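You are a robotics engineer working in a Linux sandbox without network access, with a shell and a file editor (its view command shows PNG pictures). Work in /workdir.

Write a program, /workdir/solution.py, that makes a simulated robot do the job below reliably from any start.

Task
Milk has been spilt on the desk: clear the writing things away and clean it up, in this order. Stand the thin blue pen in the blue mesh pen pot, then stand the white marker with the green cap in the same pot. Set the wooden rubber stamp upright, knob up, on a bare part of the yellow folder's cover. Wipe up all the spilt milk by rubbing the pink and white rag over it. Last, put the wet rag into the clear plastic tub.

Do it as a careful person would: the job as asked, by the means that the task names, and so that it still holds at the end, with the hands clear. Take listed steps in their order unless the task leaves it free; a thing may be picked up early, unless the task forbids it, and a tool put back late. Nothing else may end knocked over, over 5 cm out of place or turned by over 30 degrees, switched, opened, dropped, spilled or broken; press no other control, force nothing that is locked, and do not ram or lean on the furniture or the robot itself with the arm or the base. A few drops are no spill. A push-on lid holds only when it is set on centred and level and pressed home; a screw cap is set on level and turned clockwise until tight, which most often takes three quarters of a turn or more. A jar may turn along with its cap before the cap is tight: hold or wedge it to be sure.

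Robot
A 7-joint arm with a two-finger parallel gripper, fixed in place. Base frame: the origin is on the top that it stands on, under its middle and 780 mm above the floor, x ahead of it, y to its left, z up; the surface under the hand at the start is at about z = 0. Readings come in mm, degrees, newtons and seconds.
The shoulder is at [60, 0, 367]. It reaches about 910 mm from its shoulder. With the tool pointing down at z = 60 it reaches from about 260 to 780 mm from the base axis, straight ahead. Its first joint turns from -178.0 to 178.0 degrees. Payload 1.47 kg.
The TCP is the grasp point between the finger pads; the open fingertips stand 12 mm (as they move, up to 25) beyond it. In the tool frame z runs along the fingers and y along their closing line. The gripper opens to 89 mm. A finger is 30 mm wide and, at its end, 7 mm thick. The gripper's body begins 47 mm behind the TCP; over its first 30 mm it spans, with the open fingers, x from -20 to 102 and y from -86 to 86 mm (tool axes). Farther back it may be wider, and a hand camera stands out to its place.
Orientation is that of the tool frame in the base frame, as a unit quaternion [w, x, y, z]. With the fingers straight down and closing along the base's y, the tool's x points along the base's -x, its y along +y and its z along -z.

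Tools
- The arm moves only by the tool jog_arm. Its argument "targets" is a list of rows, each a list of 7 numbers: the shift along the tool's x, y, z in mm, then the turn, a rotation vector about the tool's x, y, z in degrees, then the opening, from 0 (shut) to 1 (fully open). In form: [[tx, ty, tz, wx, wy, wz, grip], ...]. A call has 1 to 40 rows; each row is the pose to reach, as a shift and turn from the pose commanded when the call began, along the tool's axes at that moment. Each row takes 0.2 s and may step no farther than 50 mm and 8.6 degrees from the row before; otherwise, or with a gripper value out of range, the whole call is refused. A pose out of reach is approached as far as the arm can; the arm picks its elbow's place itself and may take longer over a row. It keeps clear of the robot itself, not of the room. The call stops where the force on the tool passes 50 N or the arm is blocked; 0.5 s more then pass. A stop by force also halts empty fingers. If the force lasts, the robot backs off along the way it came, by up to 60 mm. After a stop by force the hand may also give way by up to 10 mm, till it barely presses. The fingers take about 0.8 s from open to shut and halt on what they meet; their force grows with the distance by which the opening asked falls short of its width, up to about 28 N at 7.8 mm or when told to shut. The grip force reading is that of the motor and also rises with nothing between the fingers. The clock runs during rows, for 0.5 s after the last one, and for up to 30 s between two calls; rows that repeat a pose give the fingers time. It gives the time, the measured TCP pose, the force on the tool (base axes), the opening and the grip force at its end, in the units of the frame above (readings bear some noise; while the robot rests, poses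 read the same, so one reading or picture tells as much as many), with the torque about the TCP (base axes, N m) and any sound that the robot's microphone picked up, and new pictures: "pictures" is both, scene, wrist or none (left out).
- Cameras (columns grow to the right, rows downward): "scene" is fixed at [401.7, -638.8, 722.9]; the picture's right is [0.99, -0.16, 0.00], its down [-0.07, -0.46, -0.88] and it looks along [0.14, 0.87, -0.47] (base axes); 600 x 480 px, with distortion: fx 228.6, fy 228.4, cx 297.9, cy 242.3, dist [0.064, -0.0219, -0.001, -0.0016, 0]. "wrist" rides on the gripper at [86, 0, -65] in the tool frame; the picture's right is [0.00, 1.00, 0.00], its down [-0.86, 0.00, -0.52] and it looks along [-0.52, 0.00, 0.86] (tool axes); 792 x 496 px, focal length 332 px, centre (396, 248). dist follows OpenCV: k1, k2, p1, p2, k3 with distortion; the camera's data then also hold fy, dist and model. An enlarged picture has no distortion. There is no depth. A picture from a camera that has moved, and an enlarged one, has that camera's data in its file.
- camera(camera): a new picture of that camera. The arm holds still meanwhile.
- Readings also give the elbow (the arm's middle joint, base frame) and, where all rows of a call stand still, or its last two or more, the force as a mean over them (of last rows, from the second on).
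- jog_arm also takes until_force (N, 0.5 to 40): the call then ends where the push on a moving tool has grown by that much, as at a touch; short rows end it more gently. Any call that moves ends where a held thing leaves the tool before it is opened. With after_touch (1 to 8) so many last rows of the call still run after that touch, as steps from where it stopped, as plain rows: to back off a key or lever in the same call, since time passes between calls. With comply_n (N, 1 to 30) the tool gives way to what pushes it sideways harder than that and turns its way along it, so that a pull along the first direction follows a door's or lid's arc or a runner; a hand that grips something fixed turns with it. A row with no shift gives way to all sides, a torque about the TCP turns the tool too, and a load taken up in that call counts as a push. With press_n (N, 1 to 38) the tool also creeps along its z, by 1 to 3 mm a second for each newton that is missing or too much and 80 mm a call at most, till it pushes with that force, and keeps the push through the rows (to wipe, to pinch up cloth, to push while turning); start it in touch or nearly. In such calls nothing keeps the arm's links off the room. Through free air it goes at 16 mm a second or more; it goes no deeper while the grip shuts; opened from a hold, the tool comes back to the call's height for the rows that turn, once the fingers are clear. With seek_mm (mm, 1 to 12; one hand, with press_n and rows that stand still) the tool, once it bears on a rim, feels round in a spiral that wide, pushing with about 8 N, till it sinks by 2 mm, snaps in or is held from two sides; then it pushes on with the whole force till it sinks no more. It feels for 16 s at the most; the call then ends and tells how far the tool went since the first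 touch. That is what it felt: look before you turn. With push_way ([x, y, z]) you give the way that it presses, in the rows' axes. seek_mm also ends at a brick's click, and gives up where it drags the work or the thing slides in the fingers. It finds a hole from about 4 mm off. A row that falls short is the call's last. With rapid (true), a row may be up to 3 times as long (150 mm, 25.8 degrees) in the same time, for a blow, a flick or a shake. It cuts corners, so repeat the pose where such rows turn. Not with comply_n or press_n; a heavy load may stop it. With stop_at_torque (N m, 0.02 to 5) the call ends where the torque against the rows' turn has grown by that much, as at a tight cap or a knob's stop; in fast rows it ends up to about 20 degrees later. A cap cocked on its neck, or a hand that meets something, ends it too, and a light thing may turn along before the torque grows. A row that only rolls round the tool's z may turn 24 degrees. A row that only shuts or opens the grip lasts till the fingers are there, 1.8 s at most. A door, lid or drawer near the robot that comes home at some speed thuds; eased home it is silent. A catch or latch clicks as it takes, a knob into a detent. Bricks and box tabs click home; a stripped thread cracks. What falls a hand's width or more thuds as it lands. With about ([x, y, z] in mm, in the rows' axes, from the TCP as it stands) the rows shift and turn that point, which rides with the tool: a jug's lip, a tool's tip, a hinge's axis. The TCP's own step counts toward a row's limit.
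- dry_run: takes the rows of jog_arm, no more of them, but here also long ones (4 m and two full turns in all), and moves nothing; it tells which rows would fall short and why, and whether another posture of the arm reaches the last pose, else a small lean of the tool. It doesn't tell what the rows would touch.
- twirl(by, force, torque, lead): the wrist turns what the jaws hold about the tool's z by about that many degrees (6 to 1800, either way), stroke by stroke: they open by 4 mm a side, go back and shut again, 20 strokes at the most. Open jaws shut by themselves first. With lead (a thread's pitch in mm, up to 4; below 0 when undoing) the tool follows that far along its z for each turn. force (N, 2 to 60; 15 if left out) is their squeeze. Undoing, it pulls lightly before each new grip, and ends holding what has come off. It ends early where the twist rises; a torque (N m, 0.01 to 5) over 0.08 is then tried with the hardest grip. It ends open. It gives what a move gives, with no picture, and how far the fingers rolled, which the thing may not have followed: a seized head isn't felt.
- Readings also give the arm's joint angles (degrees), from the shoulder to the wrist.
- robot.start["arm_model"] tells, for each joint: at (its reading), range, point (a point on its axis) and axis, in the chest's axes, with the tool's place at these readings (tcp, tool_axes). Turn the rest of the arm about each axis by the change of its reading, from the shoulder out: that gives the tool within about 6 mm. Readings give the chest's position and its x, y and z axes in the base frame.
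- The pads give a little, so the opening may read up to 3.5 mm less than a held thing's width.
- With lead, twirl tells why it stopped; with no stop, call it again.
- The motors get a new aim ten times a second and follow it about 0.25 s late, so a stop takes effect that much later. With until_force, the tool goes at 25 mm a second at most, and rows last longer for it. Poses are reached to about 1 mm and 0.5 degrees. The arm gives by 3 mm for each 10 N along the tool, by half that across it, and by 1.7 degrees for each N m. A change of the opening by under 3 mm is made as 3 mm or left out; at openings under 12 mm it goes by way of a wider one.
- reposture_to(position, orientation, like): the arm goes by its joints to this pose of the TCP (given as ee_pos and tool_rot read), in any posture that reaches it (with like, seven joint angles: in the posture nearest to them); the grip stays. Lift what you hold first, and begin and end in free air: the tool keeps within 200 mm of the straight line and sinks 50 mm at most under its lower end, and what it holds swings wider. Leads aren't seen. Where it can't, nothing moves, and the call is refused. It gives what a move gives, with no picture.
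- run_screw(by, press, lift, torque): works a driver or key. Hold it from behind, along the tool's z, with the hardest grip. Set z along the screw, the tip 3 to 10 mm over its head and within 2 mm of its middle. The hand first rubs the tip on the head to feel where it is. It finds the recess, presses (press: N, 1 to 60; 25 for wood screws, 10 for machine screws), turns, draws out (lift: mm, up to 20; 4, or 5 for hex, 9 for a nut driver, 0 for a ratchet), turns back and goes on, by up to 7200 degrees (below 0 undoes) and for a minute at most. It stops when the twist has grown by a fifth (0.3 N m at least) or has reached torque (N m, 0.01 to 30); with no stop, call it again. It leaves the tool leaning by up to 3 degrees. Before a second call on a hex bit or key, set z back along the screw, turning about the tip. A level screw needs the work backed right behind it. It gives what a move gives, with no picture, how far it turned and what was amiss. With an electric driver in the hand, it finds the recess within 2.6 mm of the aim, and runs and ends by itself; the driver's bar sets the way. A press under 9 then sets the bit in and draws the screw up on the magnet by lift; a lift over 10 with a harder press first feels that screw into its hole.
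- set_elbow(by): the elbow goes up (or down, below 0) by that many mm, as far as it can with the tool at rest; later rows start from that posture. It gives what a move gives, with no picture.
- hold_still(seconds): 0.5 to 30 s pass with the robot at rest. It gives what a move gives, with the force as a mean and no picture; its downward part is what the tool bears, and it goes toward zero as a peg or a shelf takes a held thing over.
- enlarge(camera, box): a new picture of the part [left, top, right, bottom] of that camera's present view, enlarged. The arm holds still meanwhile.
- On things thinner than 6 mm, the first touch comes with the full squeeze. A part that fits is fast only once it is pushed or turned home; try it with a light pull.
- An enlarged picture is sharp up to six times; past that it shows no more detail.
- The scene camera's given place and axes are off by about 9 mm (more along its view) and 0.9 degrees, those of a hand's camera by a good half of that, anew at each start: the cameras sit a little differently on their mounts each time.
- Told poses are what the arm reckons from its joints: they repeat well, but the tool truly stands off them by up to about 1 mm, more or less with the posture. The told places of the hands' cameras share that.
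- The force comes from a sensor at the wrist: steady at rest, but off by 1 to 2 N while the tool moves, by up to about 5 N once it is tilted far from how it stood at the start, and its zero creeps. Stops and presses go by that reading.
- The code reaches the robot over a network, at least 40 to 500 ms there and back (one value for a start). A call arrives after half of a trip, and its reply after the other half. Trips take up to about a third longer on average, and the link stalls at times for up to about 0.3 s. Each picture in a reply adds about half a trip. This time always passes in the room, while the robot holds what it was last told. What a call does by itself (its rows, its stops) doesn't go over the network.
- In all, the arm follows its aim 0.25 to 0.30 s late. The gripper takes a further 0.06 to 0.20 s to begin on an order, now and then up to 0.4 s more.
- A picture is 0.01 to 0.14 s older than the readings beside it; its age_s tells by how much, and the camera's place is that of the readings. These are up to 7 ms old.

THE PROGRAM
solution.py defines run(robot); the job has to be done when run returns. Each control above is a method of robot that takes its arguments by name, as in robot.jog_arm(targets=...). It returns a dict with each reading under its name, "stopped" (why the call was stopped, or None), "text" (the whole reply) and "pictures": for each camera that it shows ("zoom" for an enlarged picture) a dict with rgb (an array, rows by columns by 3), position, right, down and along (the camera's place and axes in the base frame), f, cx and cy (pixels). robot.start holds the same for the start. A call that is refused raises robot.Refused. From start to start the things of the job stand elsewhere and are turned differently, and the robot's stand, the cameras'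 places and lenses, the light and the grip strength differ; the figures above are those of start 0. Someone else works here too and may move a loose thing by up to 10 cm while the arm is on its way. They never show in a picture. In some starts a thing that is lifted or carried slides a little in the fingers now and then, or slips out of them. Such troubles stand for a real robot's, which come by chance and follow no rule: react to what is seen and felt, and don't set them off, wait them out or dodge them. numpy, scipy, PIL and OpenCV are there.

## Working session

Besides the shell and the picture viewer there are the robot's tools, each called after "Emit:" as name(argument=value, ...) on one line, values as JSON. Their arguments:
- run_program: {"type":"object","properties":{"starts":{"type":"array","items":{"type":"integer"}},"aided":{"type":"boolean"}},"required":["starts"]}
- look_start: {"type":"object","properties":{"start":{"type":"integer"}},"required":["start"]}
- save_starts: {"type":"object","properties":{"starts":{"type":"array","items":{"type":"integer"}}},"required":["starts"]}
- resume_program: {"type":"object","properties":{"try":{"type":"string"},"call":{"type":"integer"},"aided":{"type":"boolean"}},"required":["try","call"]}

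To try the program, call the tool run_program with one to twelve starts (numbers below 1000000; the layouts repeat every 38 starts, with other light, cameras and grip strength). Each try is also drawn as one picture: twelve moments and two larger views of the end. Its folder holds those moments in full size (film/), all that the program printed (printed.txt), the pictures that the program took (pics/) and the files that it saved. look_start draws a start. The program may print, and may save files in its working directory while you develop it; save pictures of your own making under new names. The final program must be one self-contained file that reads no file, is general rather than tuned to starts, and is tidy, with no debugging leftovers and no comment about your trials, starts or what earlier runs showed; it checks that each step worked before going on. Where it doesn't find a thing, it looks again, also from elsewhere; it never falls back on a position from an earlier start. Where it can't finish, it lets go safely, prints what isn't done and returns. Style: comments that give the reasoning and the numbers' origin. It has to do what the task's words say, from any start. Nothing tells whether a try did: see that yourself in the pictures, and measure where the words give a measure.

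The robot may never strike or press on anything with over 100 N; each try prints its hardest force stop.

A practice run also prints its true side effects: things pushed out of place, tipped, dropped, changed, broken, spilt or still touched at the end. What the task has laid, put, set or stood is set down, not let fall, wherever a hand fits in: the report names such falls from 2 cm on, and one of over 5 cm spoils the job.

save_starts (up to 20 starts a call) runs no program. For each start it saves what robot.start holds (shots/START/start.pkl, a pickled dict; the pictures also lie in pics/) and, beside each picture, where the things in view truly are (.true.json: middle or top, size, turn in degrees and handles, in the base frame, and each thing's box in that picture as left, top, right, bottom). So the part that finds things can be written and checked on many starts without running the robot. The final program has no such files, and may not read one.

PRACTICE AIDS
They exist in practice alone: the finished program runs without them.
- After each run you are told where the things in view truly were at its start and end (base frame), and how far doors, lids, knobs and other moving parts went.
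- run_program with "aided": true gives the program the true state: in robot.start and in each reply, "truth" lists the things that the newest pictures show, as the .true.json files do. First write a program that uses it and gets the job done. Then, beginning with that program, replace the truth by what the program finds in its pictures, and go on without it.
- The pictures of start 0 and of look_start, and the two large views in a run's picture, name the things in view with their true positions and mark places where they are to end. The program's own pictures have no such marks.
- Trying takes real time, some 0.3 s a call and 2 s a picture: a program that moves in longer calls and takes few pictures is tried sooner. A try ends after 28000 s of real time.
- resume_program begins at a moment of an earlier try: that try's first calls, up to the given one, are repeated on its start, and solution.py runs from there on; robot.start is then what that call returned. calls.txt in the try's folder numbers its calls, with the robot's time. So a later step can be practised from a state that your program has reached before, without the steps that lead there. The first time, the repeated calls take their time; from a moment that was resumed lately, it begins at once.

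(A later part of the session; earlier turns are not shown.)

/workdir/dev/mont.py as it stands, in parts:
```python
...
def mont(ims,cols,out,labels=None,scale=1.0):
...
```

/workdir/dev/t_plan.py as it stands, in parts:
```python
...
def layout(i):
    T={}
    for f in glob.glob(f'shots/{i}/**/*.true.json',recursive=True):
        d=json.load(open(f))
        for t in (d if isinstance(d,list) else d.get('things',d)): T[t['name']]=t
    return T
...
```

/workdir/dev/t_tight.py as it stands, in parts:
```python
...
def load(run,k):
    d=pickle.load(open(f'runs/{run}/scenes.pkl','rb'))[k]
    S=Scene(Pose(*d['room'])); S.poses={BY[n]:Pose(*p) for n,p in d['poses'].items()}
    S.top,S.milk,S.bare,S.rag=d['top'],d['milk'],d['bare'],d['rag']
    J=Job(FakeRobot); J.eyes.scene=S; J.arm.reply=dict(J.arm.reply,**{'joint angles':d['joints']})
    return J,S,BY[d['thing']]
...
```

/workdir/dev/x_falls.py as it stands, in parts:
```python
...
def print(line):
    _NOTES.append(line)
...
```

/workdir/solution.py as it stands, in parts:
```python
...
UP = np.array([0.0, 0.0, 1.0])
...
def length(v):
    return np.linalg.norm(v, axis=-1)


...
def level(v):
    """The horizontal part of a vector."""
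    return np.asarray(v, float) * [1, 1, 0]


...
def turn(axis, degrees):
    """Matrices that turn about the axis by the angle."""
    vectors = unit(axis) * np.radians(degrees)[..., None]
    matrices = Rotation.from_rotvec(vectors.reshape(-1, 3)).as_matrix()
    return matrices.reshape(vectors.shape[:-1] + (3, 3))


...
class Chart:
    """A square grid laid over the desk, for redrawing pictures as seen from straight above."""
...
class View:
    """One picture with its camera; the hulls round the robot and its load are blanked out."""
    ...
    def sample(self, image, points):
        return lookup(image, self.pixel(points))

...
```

View /workdir/tmp/b.png

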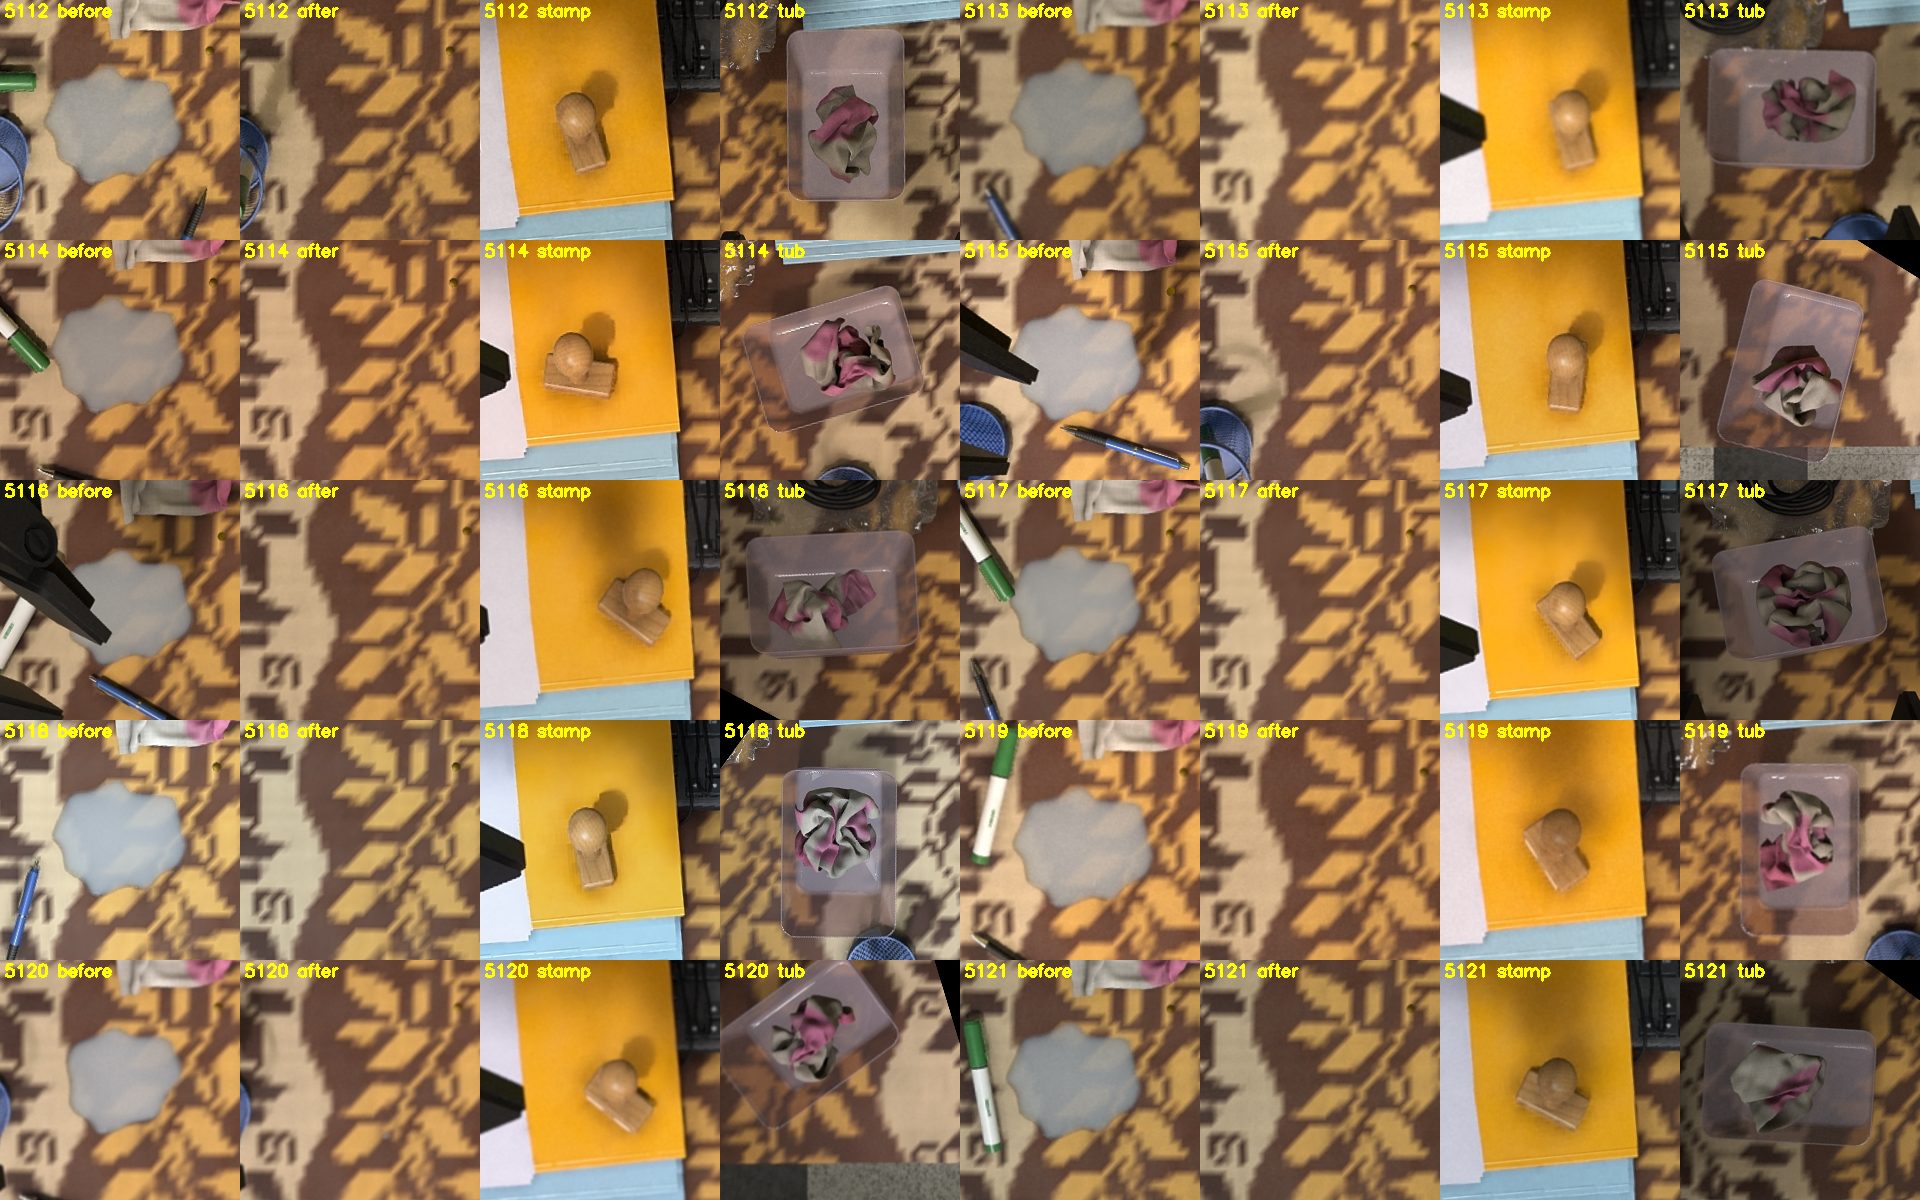

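View /workdir/runs/063_start5120/film.png

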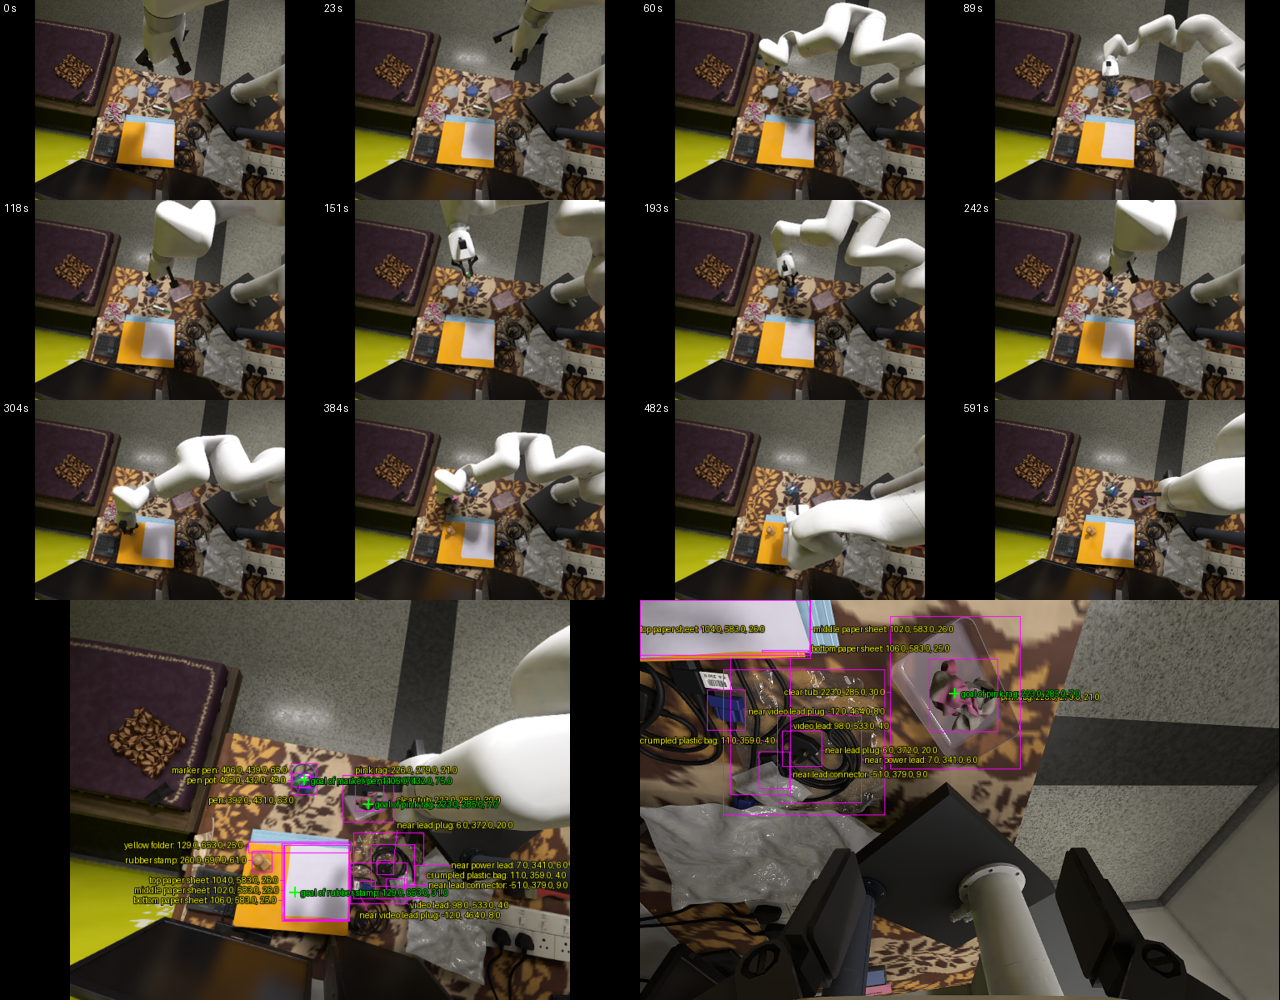

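```bash
cd /workdir && cat > tmp/z5120.py <<'E'
import sys; sys.path.insert(0,'dev')
from t_plan import *
def pic(f):
    d=json.load(open(f)); d['rgb']=cv2.imread(f[:-5]+'.png')[...,::-1].copy(); return View({k:(np.array(v) if isinstance(v,list) else v) for k,v in d.items()})
run='runs/063_start5120'; n=5120
T=layout(n%38); f=T['yellow folder']; D=turn(UP,f['yaw']-6); F=level(f['centre'])
milk=F+D@[200,-322,0]
W=sorted(glob.glob(run+'/pics/*wrist.json'))
ims=[];names=[]
for x in W:
    v=pic(x); ch=Chart(milk,110,220/399); P=milk*[1,1,0]+(ch.points-level(milk))@D.T
    if v.sample(np.ones(v.rgb.shape[:2],np.float32),P).mean()>.97 and length(v.place-milk)<520:
        ims.append(v.sample(v.rgb,P)[::-1][:400,:400]); names.append(os.path.basename(x)[:3]+' d=%d'%length(v.place-milk))
print(names)
sel=[0]+list(range(len(ims)-11,len(ims)))
mont([np.ascontiguousarray(ims[i][...,::-1]) for i in sel],4,'/workdir/tmp/a.png',[names[i] for i in sel])
E
python tmp/z5120.py; grep -n "no way to the spill" -B30 -A12 solution.py | sed -n 1,110p
```

```text
['011 d=447', '015 d=454', '029 d=331', '072 d=378', '074 d=369', '077 d=427', '082 d=471', '086 d=430', '097 d=430', '110 d=448', '114 d=455', '161 d=384', '163 d=364', '166 d=426', '216 d=504', '220 d=411', '223 d=411', '273 d=413', '279 d=404', '292 d=448', '298 d=455', '312 d=515', '315 d=490', '319 d=409', '326 d=406', '331 d=295', '340 d=146', '351 d=411', '358 d=405', '381 d=447', '384 d=455']
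2428-        if not options:
2429-            raise Trouble("the rag can't be reached")
2430-        pose = options[0].pose
2431-        self.check_rag(self.reach_for(RAG, options[0], opening))
2432-        arm.follow(pose, until_force=12)
2433-        self.check_rag(self.review(pose.pos))
2434-        arm.set_jaws(0)
2435-        self.held, arm.load, arm.limp = RAG, RAG.spheres, True
2436-        self.check_held()
2437-        arm.go(shifted(arm.pose, RAG.rise * UP), speed=90)
2438-        self.check_held()
2439-
2440-    def lay_rag(self, destination, target=None):
2441-        """Lowers the hanging rag slowly, so that it folds up under the fingers."""
2442-        pose = self.bring_over(destination, target, 40.0)
2443-        self.arm.go(shifted(pose, 60 * UP), speed=50)
2444-        self.arm.follow(pose, until_force=6)
2445-        self.release(target, 40.0, 110)
2446-
2447-    def rub(self, wet):
2448-        """Lands the rag beside the wet and rubs two zigzags that cross; tells if it found a way."""
2449-        arm, scene, chart = self.arm, self.scene, self.scene.chart
2450-        if self.held is None:
2451-            self.pinch_rag()
2452-        area = chart.points[chart.grown(wet, 10)]
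2453-        sweep = best_sweep(scene, area, wet, arm.joints)
2454-        if sweep is None:
2455-            return False
2456-        landing, joints = sweep.landing(wet)
2457-        if not arm.travel(joints, scene.solids()):
2458:            raise Trouble("there is no way to the spill")
2459-        self.check_held()
2460-        self.review(sweep.hub)
2461-        now = sweep.landing(wet)
2462-        if now is None or length(now[0] - landing) > 1:
2463-            raise Trouble("something has come into the way of the rag")
2464-        arm.go(shifted(sweep.poses(landing), 38 * UP), speed=60)
2465-        arm.touch_down(shifted(sweep.poses(landing), 2 * UP), 3)
2466-        self.rubs, crossed = self.rubs + 1, True
2467-        for angle in bearing(sweep.hub) + np.array([0, 90]):
2468-            self.check_held()
2469-            self.review(sweep.hub)
2470-            path = sweep.strokes(area, angle)
```

```bash
cd /workdir && awk '{print}' runs/063_start5120/calls.txt | cut -c1-130 | sed -n '30,75p'
```

```text
30 52.1 s hold_still
31 55.1 s jog_arm
32 57.4 s jog_arm
33 58.6 s hold_still
34 60.0 s jog_arm
35 60.2 s dry_run
36 61.7 s jog_arm
37 61.9 s camera
38 62.2 s enlarge
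39 63.9 s dry_run
40 70.4 s jog_arm
41 70.6 s camera
42 70.9 s enlarge
43 73.3 s jog_arm
44 78.4 s jog_arm
45 80.1 s hold_still
46 82.1 s jog_arm
47 84.0 s jog_arm
48 86.0 s jog_arm
49 87.7 s hold_still
50 89.5 s jog_arm
51 91.1 s hold_still
52 92.9 s jog_arm
53 93.1 s enlarge
54 94.6 s jog_arm
55 96.6 s jog_arm
56 98.1 s jog_arm
57 99.7 s reposture_to
58 101.3 s reposture_to
59 101.5 s camera
60 103.2 s reposture_to
61 103.5 s camera
62 105.4 s reposture_to
63 105.6 s camera
64 118.2 s jog_arm
65 120.7 s reposture_to
66 121.0 s dry_run
67 121.2 s camera
68 121.5 s enlarge
69 126.8 s jog_arm
70 127.0 s camera
71 127.3 s enlarge
72 129.0 s hold_still
73 132.8 s jog_arm
74 135.3 s jog_arm
75 136.6 s hold_still
```

View /workdir/tmp/a.png

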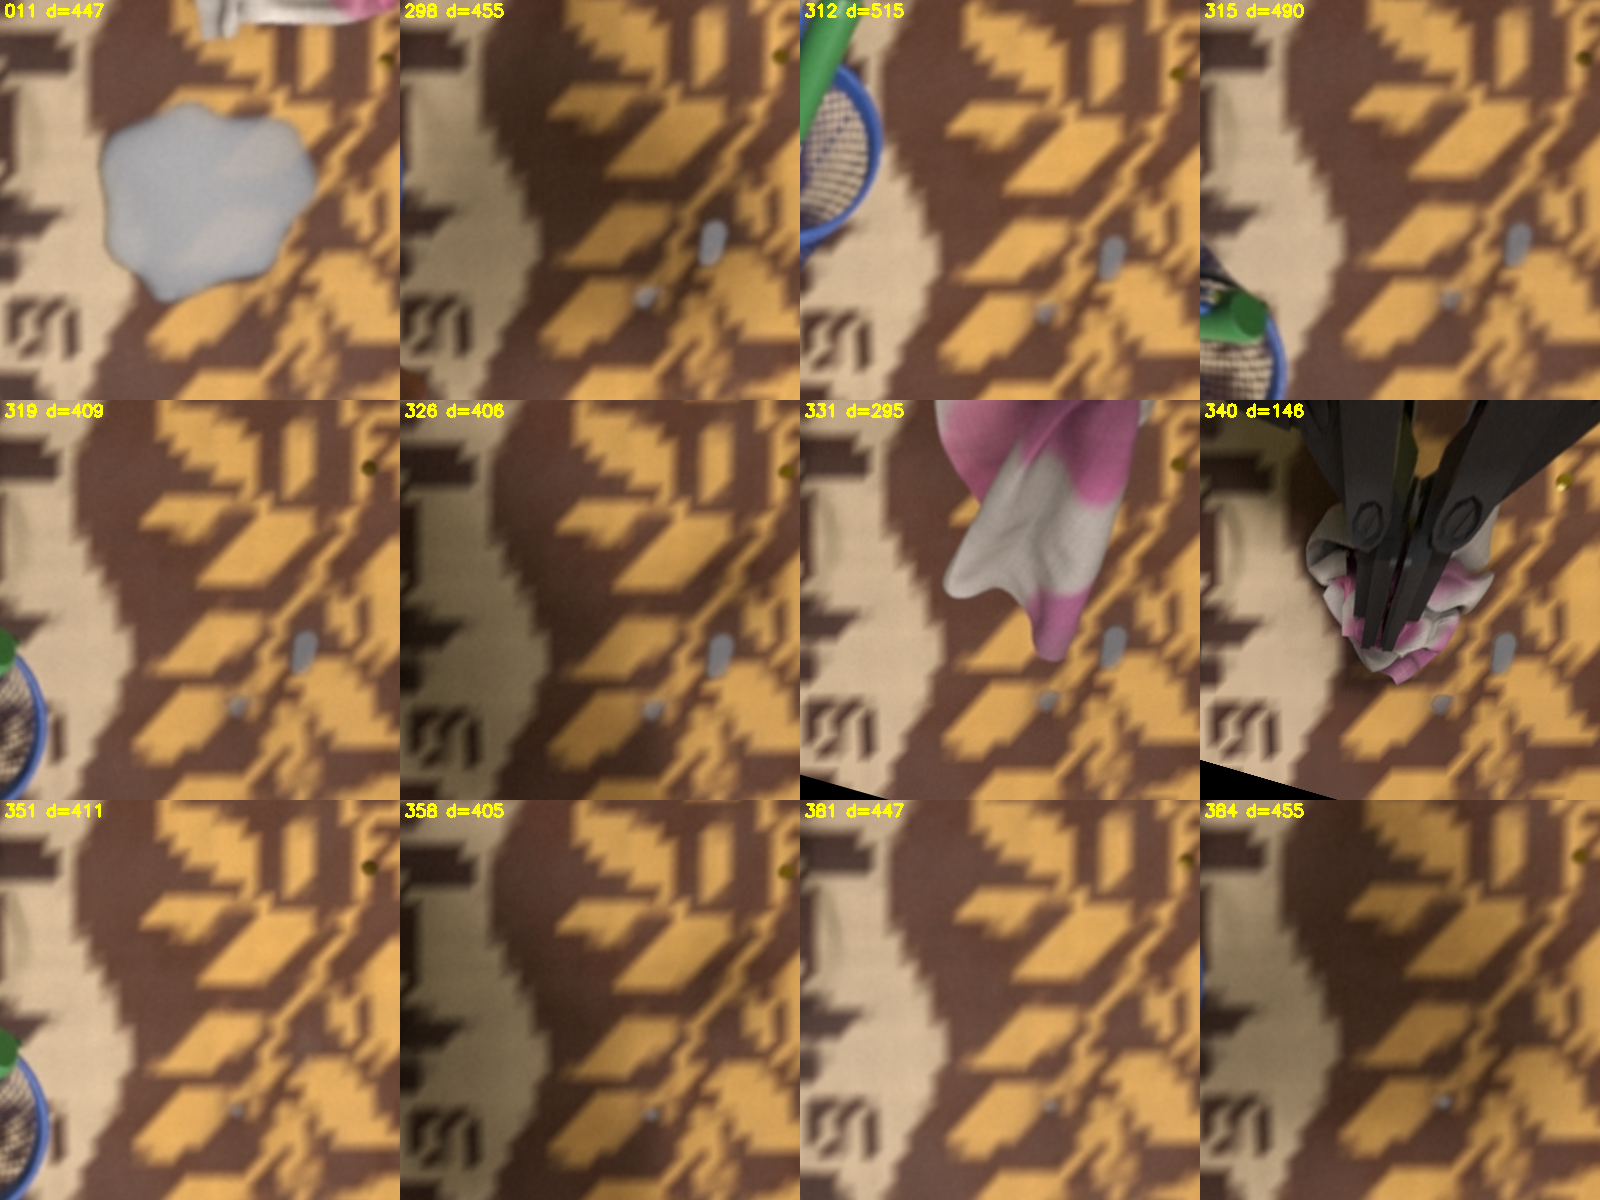

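```bash
cd /workdir && sed -n 2470,2570p solution.py; grep -n "def .*wet\|def .*milk\|def .*spill\|def .*damp" solution.py
```

```text
            path = sweep.strokes(area, angle)
            arm.wipe(sweep.poses(path), scene.solids())
            crossed = crossed & chart.swept(path, 18)      # the rag cleans about 25 mm to each side
        # Whether its fringe has cleaned what the fingers can't get to is left to the eye.
        self.rubbed = self.rubbed | (crossed if (crossed & wet).sum() > 0.2 * wet.sum() else wet)
        arm.go(shifted(arm.pose, RAG.rise * UP), speed=90)
        self.check_held()
        return True

    def wipe_milk(self):
        """A thin film hardly shows: all of the spill is rubbed, and then whatever still shows."""
        self.need()
        scene = self.scene
        while not self.wiped:
            seen = self.eyes.look_for_milk()
            scene.milk = scene.milk | seen
            wet = seen | scene.chart.opened(scene.milk & ~self.rubbed, 3)
            if wet.any() and self.rubs < 10 and self.rub(wet):
                continue
            if seen.any() or not self.rubs:
                raise Trouble("there is milk that the rag doesn't get to")
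            self.wiped = True

    def stow_rag(self):
        self.need(TUB)
        scene = self.scene
        if self.held is None:
            if scene.rag_in_tub(scene.survey):
                return
            self.pinch_rag()
        self.lay_rag(into_tub, TUB)
        views = self.eyes.look_at(scene.poses[TUB].pos + 30 * UP)
        if not (views and scene.search(TUB, views) and scene.rag_in_tub(views)):
            raise Trouble("the rag isn't seen in the tub")

    # Mending what went wrong

    def recover(self):
        """Gets the hand up and clear, with whatever it truly holds, ready for a fresh survey."""
        arm = self.arm
        self.stale = True
        for _ in range(2):      # the load may also slip out on the way up
            if self.held is not None and not self.still_holds():
                self.let_go(max(arm.width + 15, 25))
            # From 290 mm on, even a pen that hangs by its end clears what stands in the pot.
            rise = (220 if self.held is None else 290) - arm.pose.pos[2]
            if rise > 5:
                arm.follow(*arm.way_up(rise), speed=90)
        if self.held is None:
            arm.set_jaws(FULL_OPENING)

    def persist(self, step, attempts=10):
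        """Tries a step until it has been seen to work; tells whether it did.

        A picture that shows too little can upset the arithmetic; that calls for a new look too.
        """
        for _ in range(attempts):
            try:
                if self.stale:
                    self.eyes.survey(self.held)
                    self.stale = False
                step()
                return True
            except (Trouble, self.robot.Refused, ValueError, LookupError, cv2.error) as trouble:
                print(f"Trying again: {trouble}")
                self.recover()
        return False

    def set_aside(self):
        """Empties the hand onto the free desk, which it feels for: the load may have shifted."""
        if self.held is RAG:
            self.lay_rag(rag_aside)
        elif self.held is not None:
            opening = 2 * self.held.radius + 20
            self.arm.touch_down(self.bring_over(aside, None, opening), 35)
            self.release(None, opening, 70)

    def give_up(self):
        """Leaves the hand empty and clear. A wet rag is best left in the tub."""
        if self.held is RAG and self.rubs:
            self.persist(self.stow_rag, 2)
        if self.held is not None:
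            self.persist(self.set_aside, 3)


def run(robot):
    job = Job(robot)
    steps = [("stand the pen in the pot", job.stand_pen),
             ("stand the marker in the pot", job.stand_marker),
             ("set the stamp on the folder", job.set_stamp),
             ("wipe up the milk", job.wipe_milk),
             ("put the rag into the tub", job.stow_rag)]
    # The second round begins with a fresh survey, and acts only where something no longer holds.
    for _ in range(2):
        job.stale = True
        for number, (_, step) in enumerate(steps):
            if not job.persist(step):
                job.give_up()
                print("Not done: " + "; ".join(words for words, _ in steps[number:]))
                return
    print("The job is done.")
1355:    def free_spots(self, wet):
1528:    def map_milk(self, views):
1550:    def milk_seen(self, views):
1852:    def landing(self, wet):
1868:def best_sweep(scene, area, wet, near):
2013:    def look_for_milk(self):
2447:    def rub(self, wet):
2479:    def wipe_milk(self):
```

```bash
cd /workdir; sed -n 1520,1585p solution.py; echo ......; sed -n 1795,1895p solution.py; echo ......; sed -n 2005,2040p solution.py; grep -n "def milk_seen" src/*
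```

```text
    def map_top(self, views):
        """The desk's top is where all views show its cloth; the overhang shows in only a few."""
        chart = self.chart
        seen = sum(view.sample(view.clear, chart.points) for view in views) > 1.5
        cloth = (overlay(views, "cloth", chart.points) > 0.85) & seen & self.in_range
        self.top = chart.hull(chart.opened(cloth, 20) | (self.inside_cover(chart.points) > -20))

    def map_milk(self, views):
        """The spill is a smooth white patch with desk cloth all round it."""
        chart = self.chart
        white = overlay(views, "white", chart.points) > 0.5
        cloth = (overlay(views, "cloth", chart.points) > 0.5) & self.in_range
        smooth = overlay(views, "smooth", chart.points) > 0.5
        # Opening by 14 mm removes the marker's barrel and the flat parts of the rag.
        for core in patches(chart.opened(white & smooth, 14)):
            patch = chart.grown(core, 25) & white
            around = chart.grown(patch, 18) & ~chart.grown(patch, 6)
            if (cloth & (self.inside_cover(chart.points) < 0))[around].mean() > 0.6:
                self.milk = patch
                # Milk may be pushed onto the cloth round it; what is pale there now is no milk.
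                self.wettable = chart.grown(patch, 70) & chart.grown(self.top, -5) \
                    & chart.closed(cloth | patch, 12)
                return

    def in_sight(self, eye, points):
        """Whether nothing stands between the points on the desk and the eye."""
        rays = points[:, None] + unit(eye - points)[:, None] * np.arange(0.0, 280, 6)[:, None]
        return gap(self.solids(), rays, 0) > 4

    def milk_seen(self, views):
        """The milk that the views agree on.

        The cloth's sheen looks like a film of milk, though from one side only. So where no second
        view can tell, only plain white counts.
        """
        points, milk = self.chart.points[self.wettable], np.zeros_like(self.wettable)
        seen = np.array([view.sample(view.clear, points) * self.in_sight(view.place, points)
                         for view in views])
        milky, white = ([view.sample(view.colour(colour), points) for view in views]
                        for colour in ("milky", "white"))
        shown = seen * np.where(seen.sum(0) > 1.5, milky, white)
        milk[self.wettable] = shown.sum(0) / np.maximum(seen.sum(0), 1) > 0.6
        return self.chart.opened(milk, 2.5)

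    def rag_area(self, views, height):
        """The pink and white patch with the most pink, as it shows at a height; or None."""
        chart = self.chart
        points = chart.points + height * UP
        pink = overlay(views, "pink", points) * self.in_range
        white = overlay(views, "ivory", points) * (chart.grown(pink > 0.25, 45) & self.top)
        if self.milk is not None:
            white[chart.grown(self.milk, 4)] = 0
        whole = chart.opened(chart.closed(pink + white > 0.4, 7), 8)
        rag = max(patches(whole), key=lambda patch: pink[patch].sum(), default=whole)
        return rag if chart.area(pink * rag) > 150 else None

    def map_rag(self, views):
        self.rag = self.rag_area(views, 10)      # about the height of its folds

    def rag_has_moved(self, views):
        """Whether the desk's cloth now shows where the rag lay."""
        return overlay(views, "cloth", self.chart.points[self.rag] + 10 * UP).mean() > 0.4

    def rag_in_tub(self, views):
        """Whether the rag shows in the tub, and neither beside it nor over its rim."""
......
    spots = middle + np.vstack([[0, 0, 0], 15 * circle(6), 30 * circle(8)])
    rots, tilting = upright_hands(bearing(middle), [5.0, 20.0, 30.0, 40.0, 50.0])
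    spot, rot = combinations(range(len(spots)), range(len(rots)))
    depth = lookup(scene.chart.depth(scene.rag).astype(np.float32), scene.chart.cell(spots))
    cost = (length(spots - middle)[spot] / 18) ** 2 + tightness(depth, 25, 8)[spot] + tilting[rot]
    poses = at_tips(spots[spot] + 2 * UP, rots[rot])
    cost[~shuts_freely(poses, scene.solids(), opening)] = np.inf
    return with_clearance(poses, cost, scene.solids(), opening)


def zigzag(points, angle):
    """Strokes at the angle that cover the points. They lie 22 mm apart: a finger is 30 wide."""
    axes = turn(UP, angle)
    along, across = (points @ axes)[:, :2].T
    path = []
    for number, y in enumerate(np.linspace(across.min() + 5, across.max() - 5,
                                           2 + int(np.ptp(across) / 22))):
        xs = along[np.abs(across - y) < 11]
        if len(xs):
            stroke = np.linspace(xs.min(), xs.max(), 2 + int(np.ptp(xs) / 22))[::(-1) ** number]
            path += [(x, y, 0) for x in stroke]
    return np.array(path) @ axes.T


def broom(points, pivot, closing):
    """Tool poses with the shut tips just over the points, and the fingers pointing from a pivot."""
    return at_tips(points + 2 * UP, frame(points - pivot, closing))


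class Sweep:
    """A way to hold the hand for wiping, and the posture at the hub, from which all is checked."""

    def __init__(self, scene, hub, pivot, closing, joints):
        self.scene, self.hub, self.joints = scene, hub, joints
        self.poses = functools.partial(broom, pivot=pivot, closing=closing)

    def safe(self, ways):
        """For ways out from the hub: whether hand and arm get to each step, and their postures."""
        solids, postures = self.scene.solids(), tracked(self.joints, ways)
        tips = ways.pos + fingertip(0) * ways.rot[..., 2]
        clearance = np.min([hand_gap(solids, ways, 0.0), link_gap(solids, postures, ways, 35),
                            gap(solids, tips[..., None, :], BUNCH)], 0)
        return np.minimum.accumulate(clearance) >= WIPING_ROOM, postures

    def outward(self, points):
        return self.hub + (points - self.hub) * np.linspace(0, 1, 16)[:, None, None]

    def drawn_in(self, points):
        """The points, moved toward the hub as far as it takes to be safe."""
        ways = self.outward(points)
        steps = np.maximum(self.safe(self.poses(ways))[0].sum(0) - 1, 0)
        return ways[steps, np.arange(len(steps))]

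    def strokes(self, area, angle):
        """A zigzag over the area that begins and ends at the hub."""
        return np.vstack([self.hub, self.drawn_in(zigzag(area, angle)), self.hub])

    def landing(self, wet):
        """A dry spot where the rag comes down, to be rubbed into the milk and not laid on it.

        Gives that spot and the posture over it, or None.
        """
        spots, room = self.scene.free_spots(wet)
        cost = tightness(room, 75) + length(spots - self.hub) / 100
        spots = spots[np.argsort(cost)[:150]]
        glide = self.poses(self.outward(spots))
        lift = glide.pos[-1] + np.linspace(0, RAG.rise, 8)[:, None, None] * UP
        safe, postures = self.safe(Pose(np.vstack([glide.pos, lift]),
                                        np.vstack([glide.rot, glide.rot[[-1] * 8]])))
        first = safe[-1].argmax()
        return (spots[first], postures[-1, first]) if safe[-1, first] else None


def best_sweep(scene, area, wet, near):
    """The sweep that gets nearest to all points of the area and has a landing; or None.

    The fingers point away from a pivot 380 mm behind their tips, like a broom. So they lean
    outward only where the reach asks for it, and the low wrist hardly moves past the pot.
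    """
    spots, room = scene.free_spots(None)      # the hub is a roomy spot near the area's middle
    hub = spots[np.argmin(length(spots - area.mean(0)) + 4 * np.maximum(55 - room, 0))]
    azimuth, tilt, closing = combinations(np.arange(0.0, 360, 20), [6.0, 14.0, 22.0, 30.0, 38.0],
                                          np.arange(0.0, 360, 30))
    pivots, closings = hub - 380 * leaning(azimuth, tilt), heading(closing)
    samples = area[np.random.default_rng(0).permutation(len(area))[:24]]
    stations = [broom(point, pivots, closings) for point in (hub, *samples)]
    crowding = [tightness(hand_gap(scene.solids(), poses, 0.0), 2 * WIPING_ROOM, WIPING_ROOM)
                for poses in stations]
    cost = crowding[0] + np.minimum(crowding, 40).mean(0) + (tilt / 35) ** 2
    options = rank(cost, stations, scene.solids(), near, forfeit=40, shortlist=100)[:40]
    sweeps = [Sweep(scene, hub, pivots[i], closings[i], joints) for _, i, joints in options]
    # The ranking lets the elbow swing freely; followed out from the hub, the arm may fall short.
    short = [option.cost + 0.5 * length(sweep.drawn_in(samples) - samples).mean()
             for option, sweep in zip(options, sweeps)]
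    return next((sweeps[i] for i in np.argsort(short) if sweeps[i].landing(wet)), None)


def into_tub(scene, rag, grip, opening):
    """The tips end 30 mm over the tub's floor, on the folded rag, which is widest along their x."""
    tub = scene.poses[TUB]
    rots, cost = upright_hands(bearing(tub.rot[:, 0]), [1.0, 12.0, 24.0, 36.0])
......
            poses = viewpoints(eyes, target, heading(top))
        cost, views = ((angle_between(eyes - target, UP) - 20) / 16) ** 2, []
        for _ in range(3):
            views += self.look(poses, cost)
            for view in views[-1:]:
                cost = np.where(length(eyes - view.place) < 120, np.inf, cost)
        return views

    def look_for_milk(self):
        """Where milk shows in views from three sides."""
        scene, views = self.scene, []
        points = scene.chart.points[scene.chart.grown(scene.milk, 25)][::25]
        target = points.mean(0)
        eyes, poses = viewpoints_past(target)
        hidden = ~np.array([scene.in_sight(eye, points) for eye in eyes])
        cost = 15 * hidden.mean(1)
        for _ in range(2):
            views += self.look(poses, cost)
            for view in views[-1:]:
                cost = cost + 30 * (hidden & ~scene.in_sight(view.place, points)).mean(1)
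                cost[length(eyes - view.place) < 130] = np.inf
        return scene.milk_seen(views + self.watched(target, 400))

    def find_folder(self):
        """Looks ahead, then to either side, from high up, until the whole folder has been seen."""
        here, plane = self.arm.pose, Pose(25 * UP, np.eye(3))      # the cover's mean height
        self.arm.go(Pose(at_height(here.pos, max(here.pos[2], 450)), here.rot))
        for azimuth in (0.0, 50.0, -50.0):
            out = heading(azimuth)
            views = self.look_from(480 * out + 620 * UP, 540 * out, azimuth)
            yellow = yellow_area(views, plane) if views else []
            if len(yellow) > 200 and folder_outline(views, plane) is None:
                toward = bearing(yellow.mean(0))
                views += self.look_from(470 * heading(toward - 15) + 600 * UP,
                                        600 * heading(toward), toward)
            folder = folder_outline(views, plane) if views else None
src/p5_scene.py:301:    def milk_seen(self, views):
```

```bash
cd /workdir && ls dev; sed -n '255,350p' runs/063_start5120/calls.txt | awk '{printf "%s %s %s | ", $1,$2,$4}'
```

```text
build.sh
camu.py
colours.py
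crops.py
ed.py
endcheck.py
endpics.py
keys.py
kin0.py
lib.py
lv.py
maps.py
mk_corpus.py
mont.py
offline.py
prof.py
r240.py
r_same.py
replay.py
show.py
swings.py
t_5032.py
t_5032b.py
t_barred.py
t_carry.py
t_carry2.py
t_dbg.py
t_fallen.py
t_find.py
t_glance.py
t_glance2.py
t_inpot.py
t_intub.py
t_landed.py
t_lying.py
t_maps.py
t_mem.py
t_milkspot.py
t_neck.py
t_plan.py
t_plane.py
t_plane2.py
t_ragarea.py
t_random.py
t_regrip.py
t_regrip2.py
t_release.py
t_route.py
t_rub.py
t_stamp.py
t_stamp2.py
t_stamptub.py
t_stand.py
t_stand2.py
t_swing.py
t_swing2.py
t_tight.py
t_tub.py
t_why.py
t_wipe.py
tidy.py
x_base.py
x_blind.py
x_drop.py
x_falls.py
x_inpot.py
x_key.py
x_lie.py
x_log.py
x_mem.py
x_only.py
x_ragheld.py
x_self.py
x_short.py
x_stages.py
x_stand.py
x_steps.py
x_survey.py
x_tip.py
x_try.py
255 450.0 camera | 256 452.7 reposture_to | 257 455.0 reposture_to | 258 455.2 camera | 259 455.5 enlarge | 260 457.6 reposture_to | 261 457.8 camera | 262 459.9 reposture_to | 263 460.1 camera | 264 460.4 enlarge | 265 461.1 dry_run | 266 465.3 jog_arm | 267 465.5 camera | 268 467.0 reposture_to | 269 469.3 reposture_to | 270 469.5 camera | 271 472.2 reposture_to | 272 472.4 camera | 273 481.6 reposture_to | 274 481.8 camera | 275 483.4 reposture_to | 276 484.1 dry_run | 277 489.6 jog_arm | 278 489.8 camera | 279 490.1 enlarge | 280 496.3 dry_run | 281 501.8 jog_arm | 282 502.0 camera | 283 502.3 enlarge | 284 507.1 jog_arm | 285 508.3 hold_still | 286 510.5 jog_arm | 287 512.5 jog_arm | 288 513.7 hold_still | 289 514.7 jog_arm | 290 514.9 camera | 291 515.2 enlarge | 292 516.0 dry_run | 293 519.6 jog_arm | 294 519.8 camera | 295 520.2 enlarge | 296 521.1 dry_run | 297 524.0 jog_arm | 298 527.0 jog_arm | 299 529.3 reposture_to | 300 530.6 reposture_to | 301 530.9 camera | 302 532.4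 reposture_to | 303 533.0 dry_run | 304 538.8 jog_arm | 305 539.0 camera | 306 539.3 enlarge | 307 541.6 dry_run | 308 546.6 jog_arm | 309 546.8 camera | 310 547.1 enlarge | 311 548.7 jog_arm | 312 552.0 jog_arm | 313 555.2 jog_arm | 314 555.4 enlarge | 315 557.3 jog_arm | 316 559.9 jog_arm | 317 561.4 jog_arm | 318 564.3 reposture_to | 319 564.5 camera | 320 566.2 reposture_to | 321 566.4 camera | 322 570.0 reposture_to | 323 570.2 camera | 324 574.6 reposture_to | 325 574.8 camera | 326 576.6 reposture_to | 327 576.8 camera | 328 577.1 enlarge | 329 581.1 reposture_to | 330 581.3 camera | 331 585.4 reposture_to | 332 585.6 camera | 333 585.9 enlarge | 334 588.0 reposture_to | 335 588.2 camera | 336 590.4 reposture_to | 337 590.6 camera | 338 590.9 enlarge | 
```

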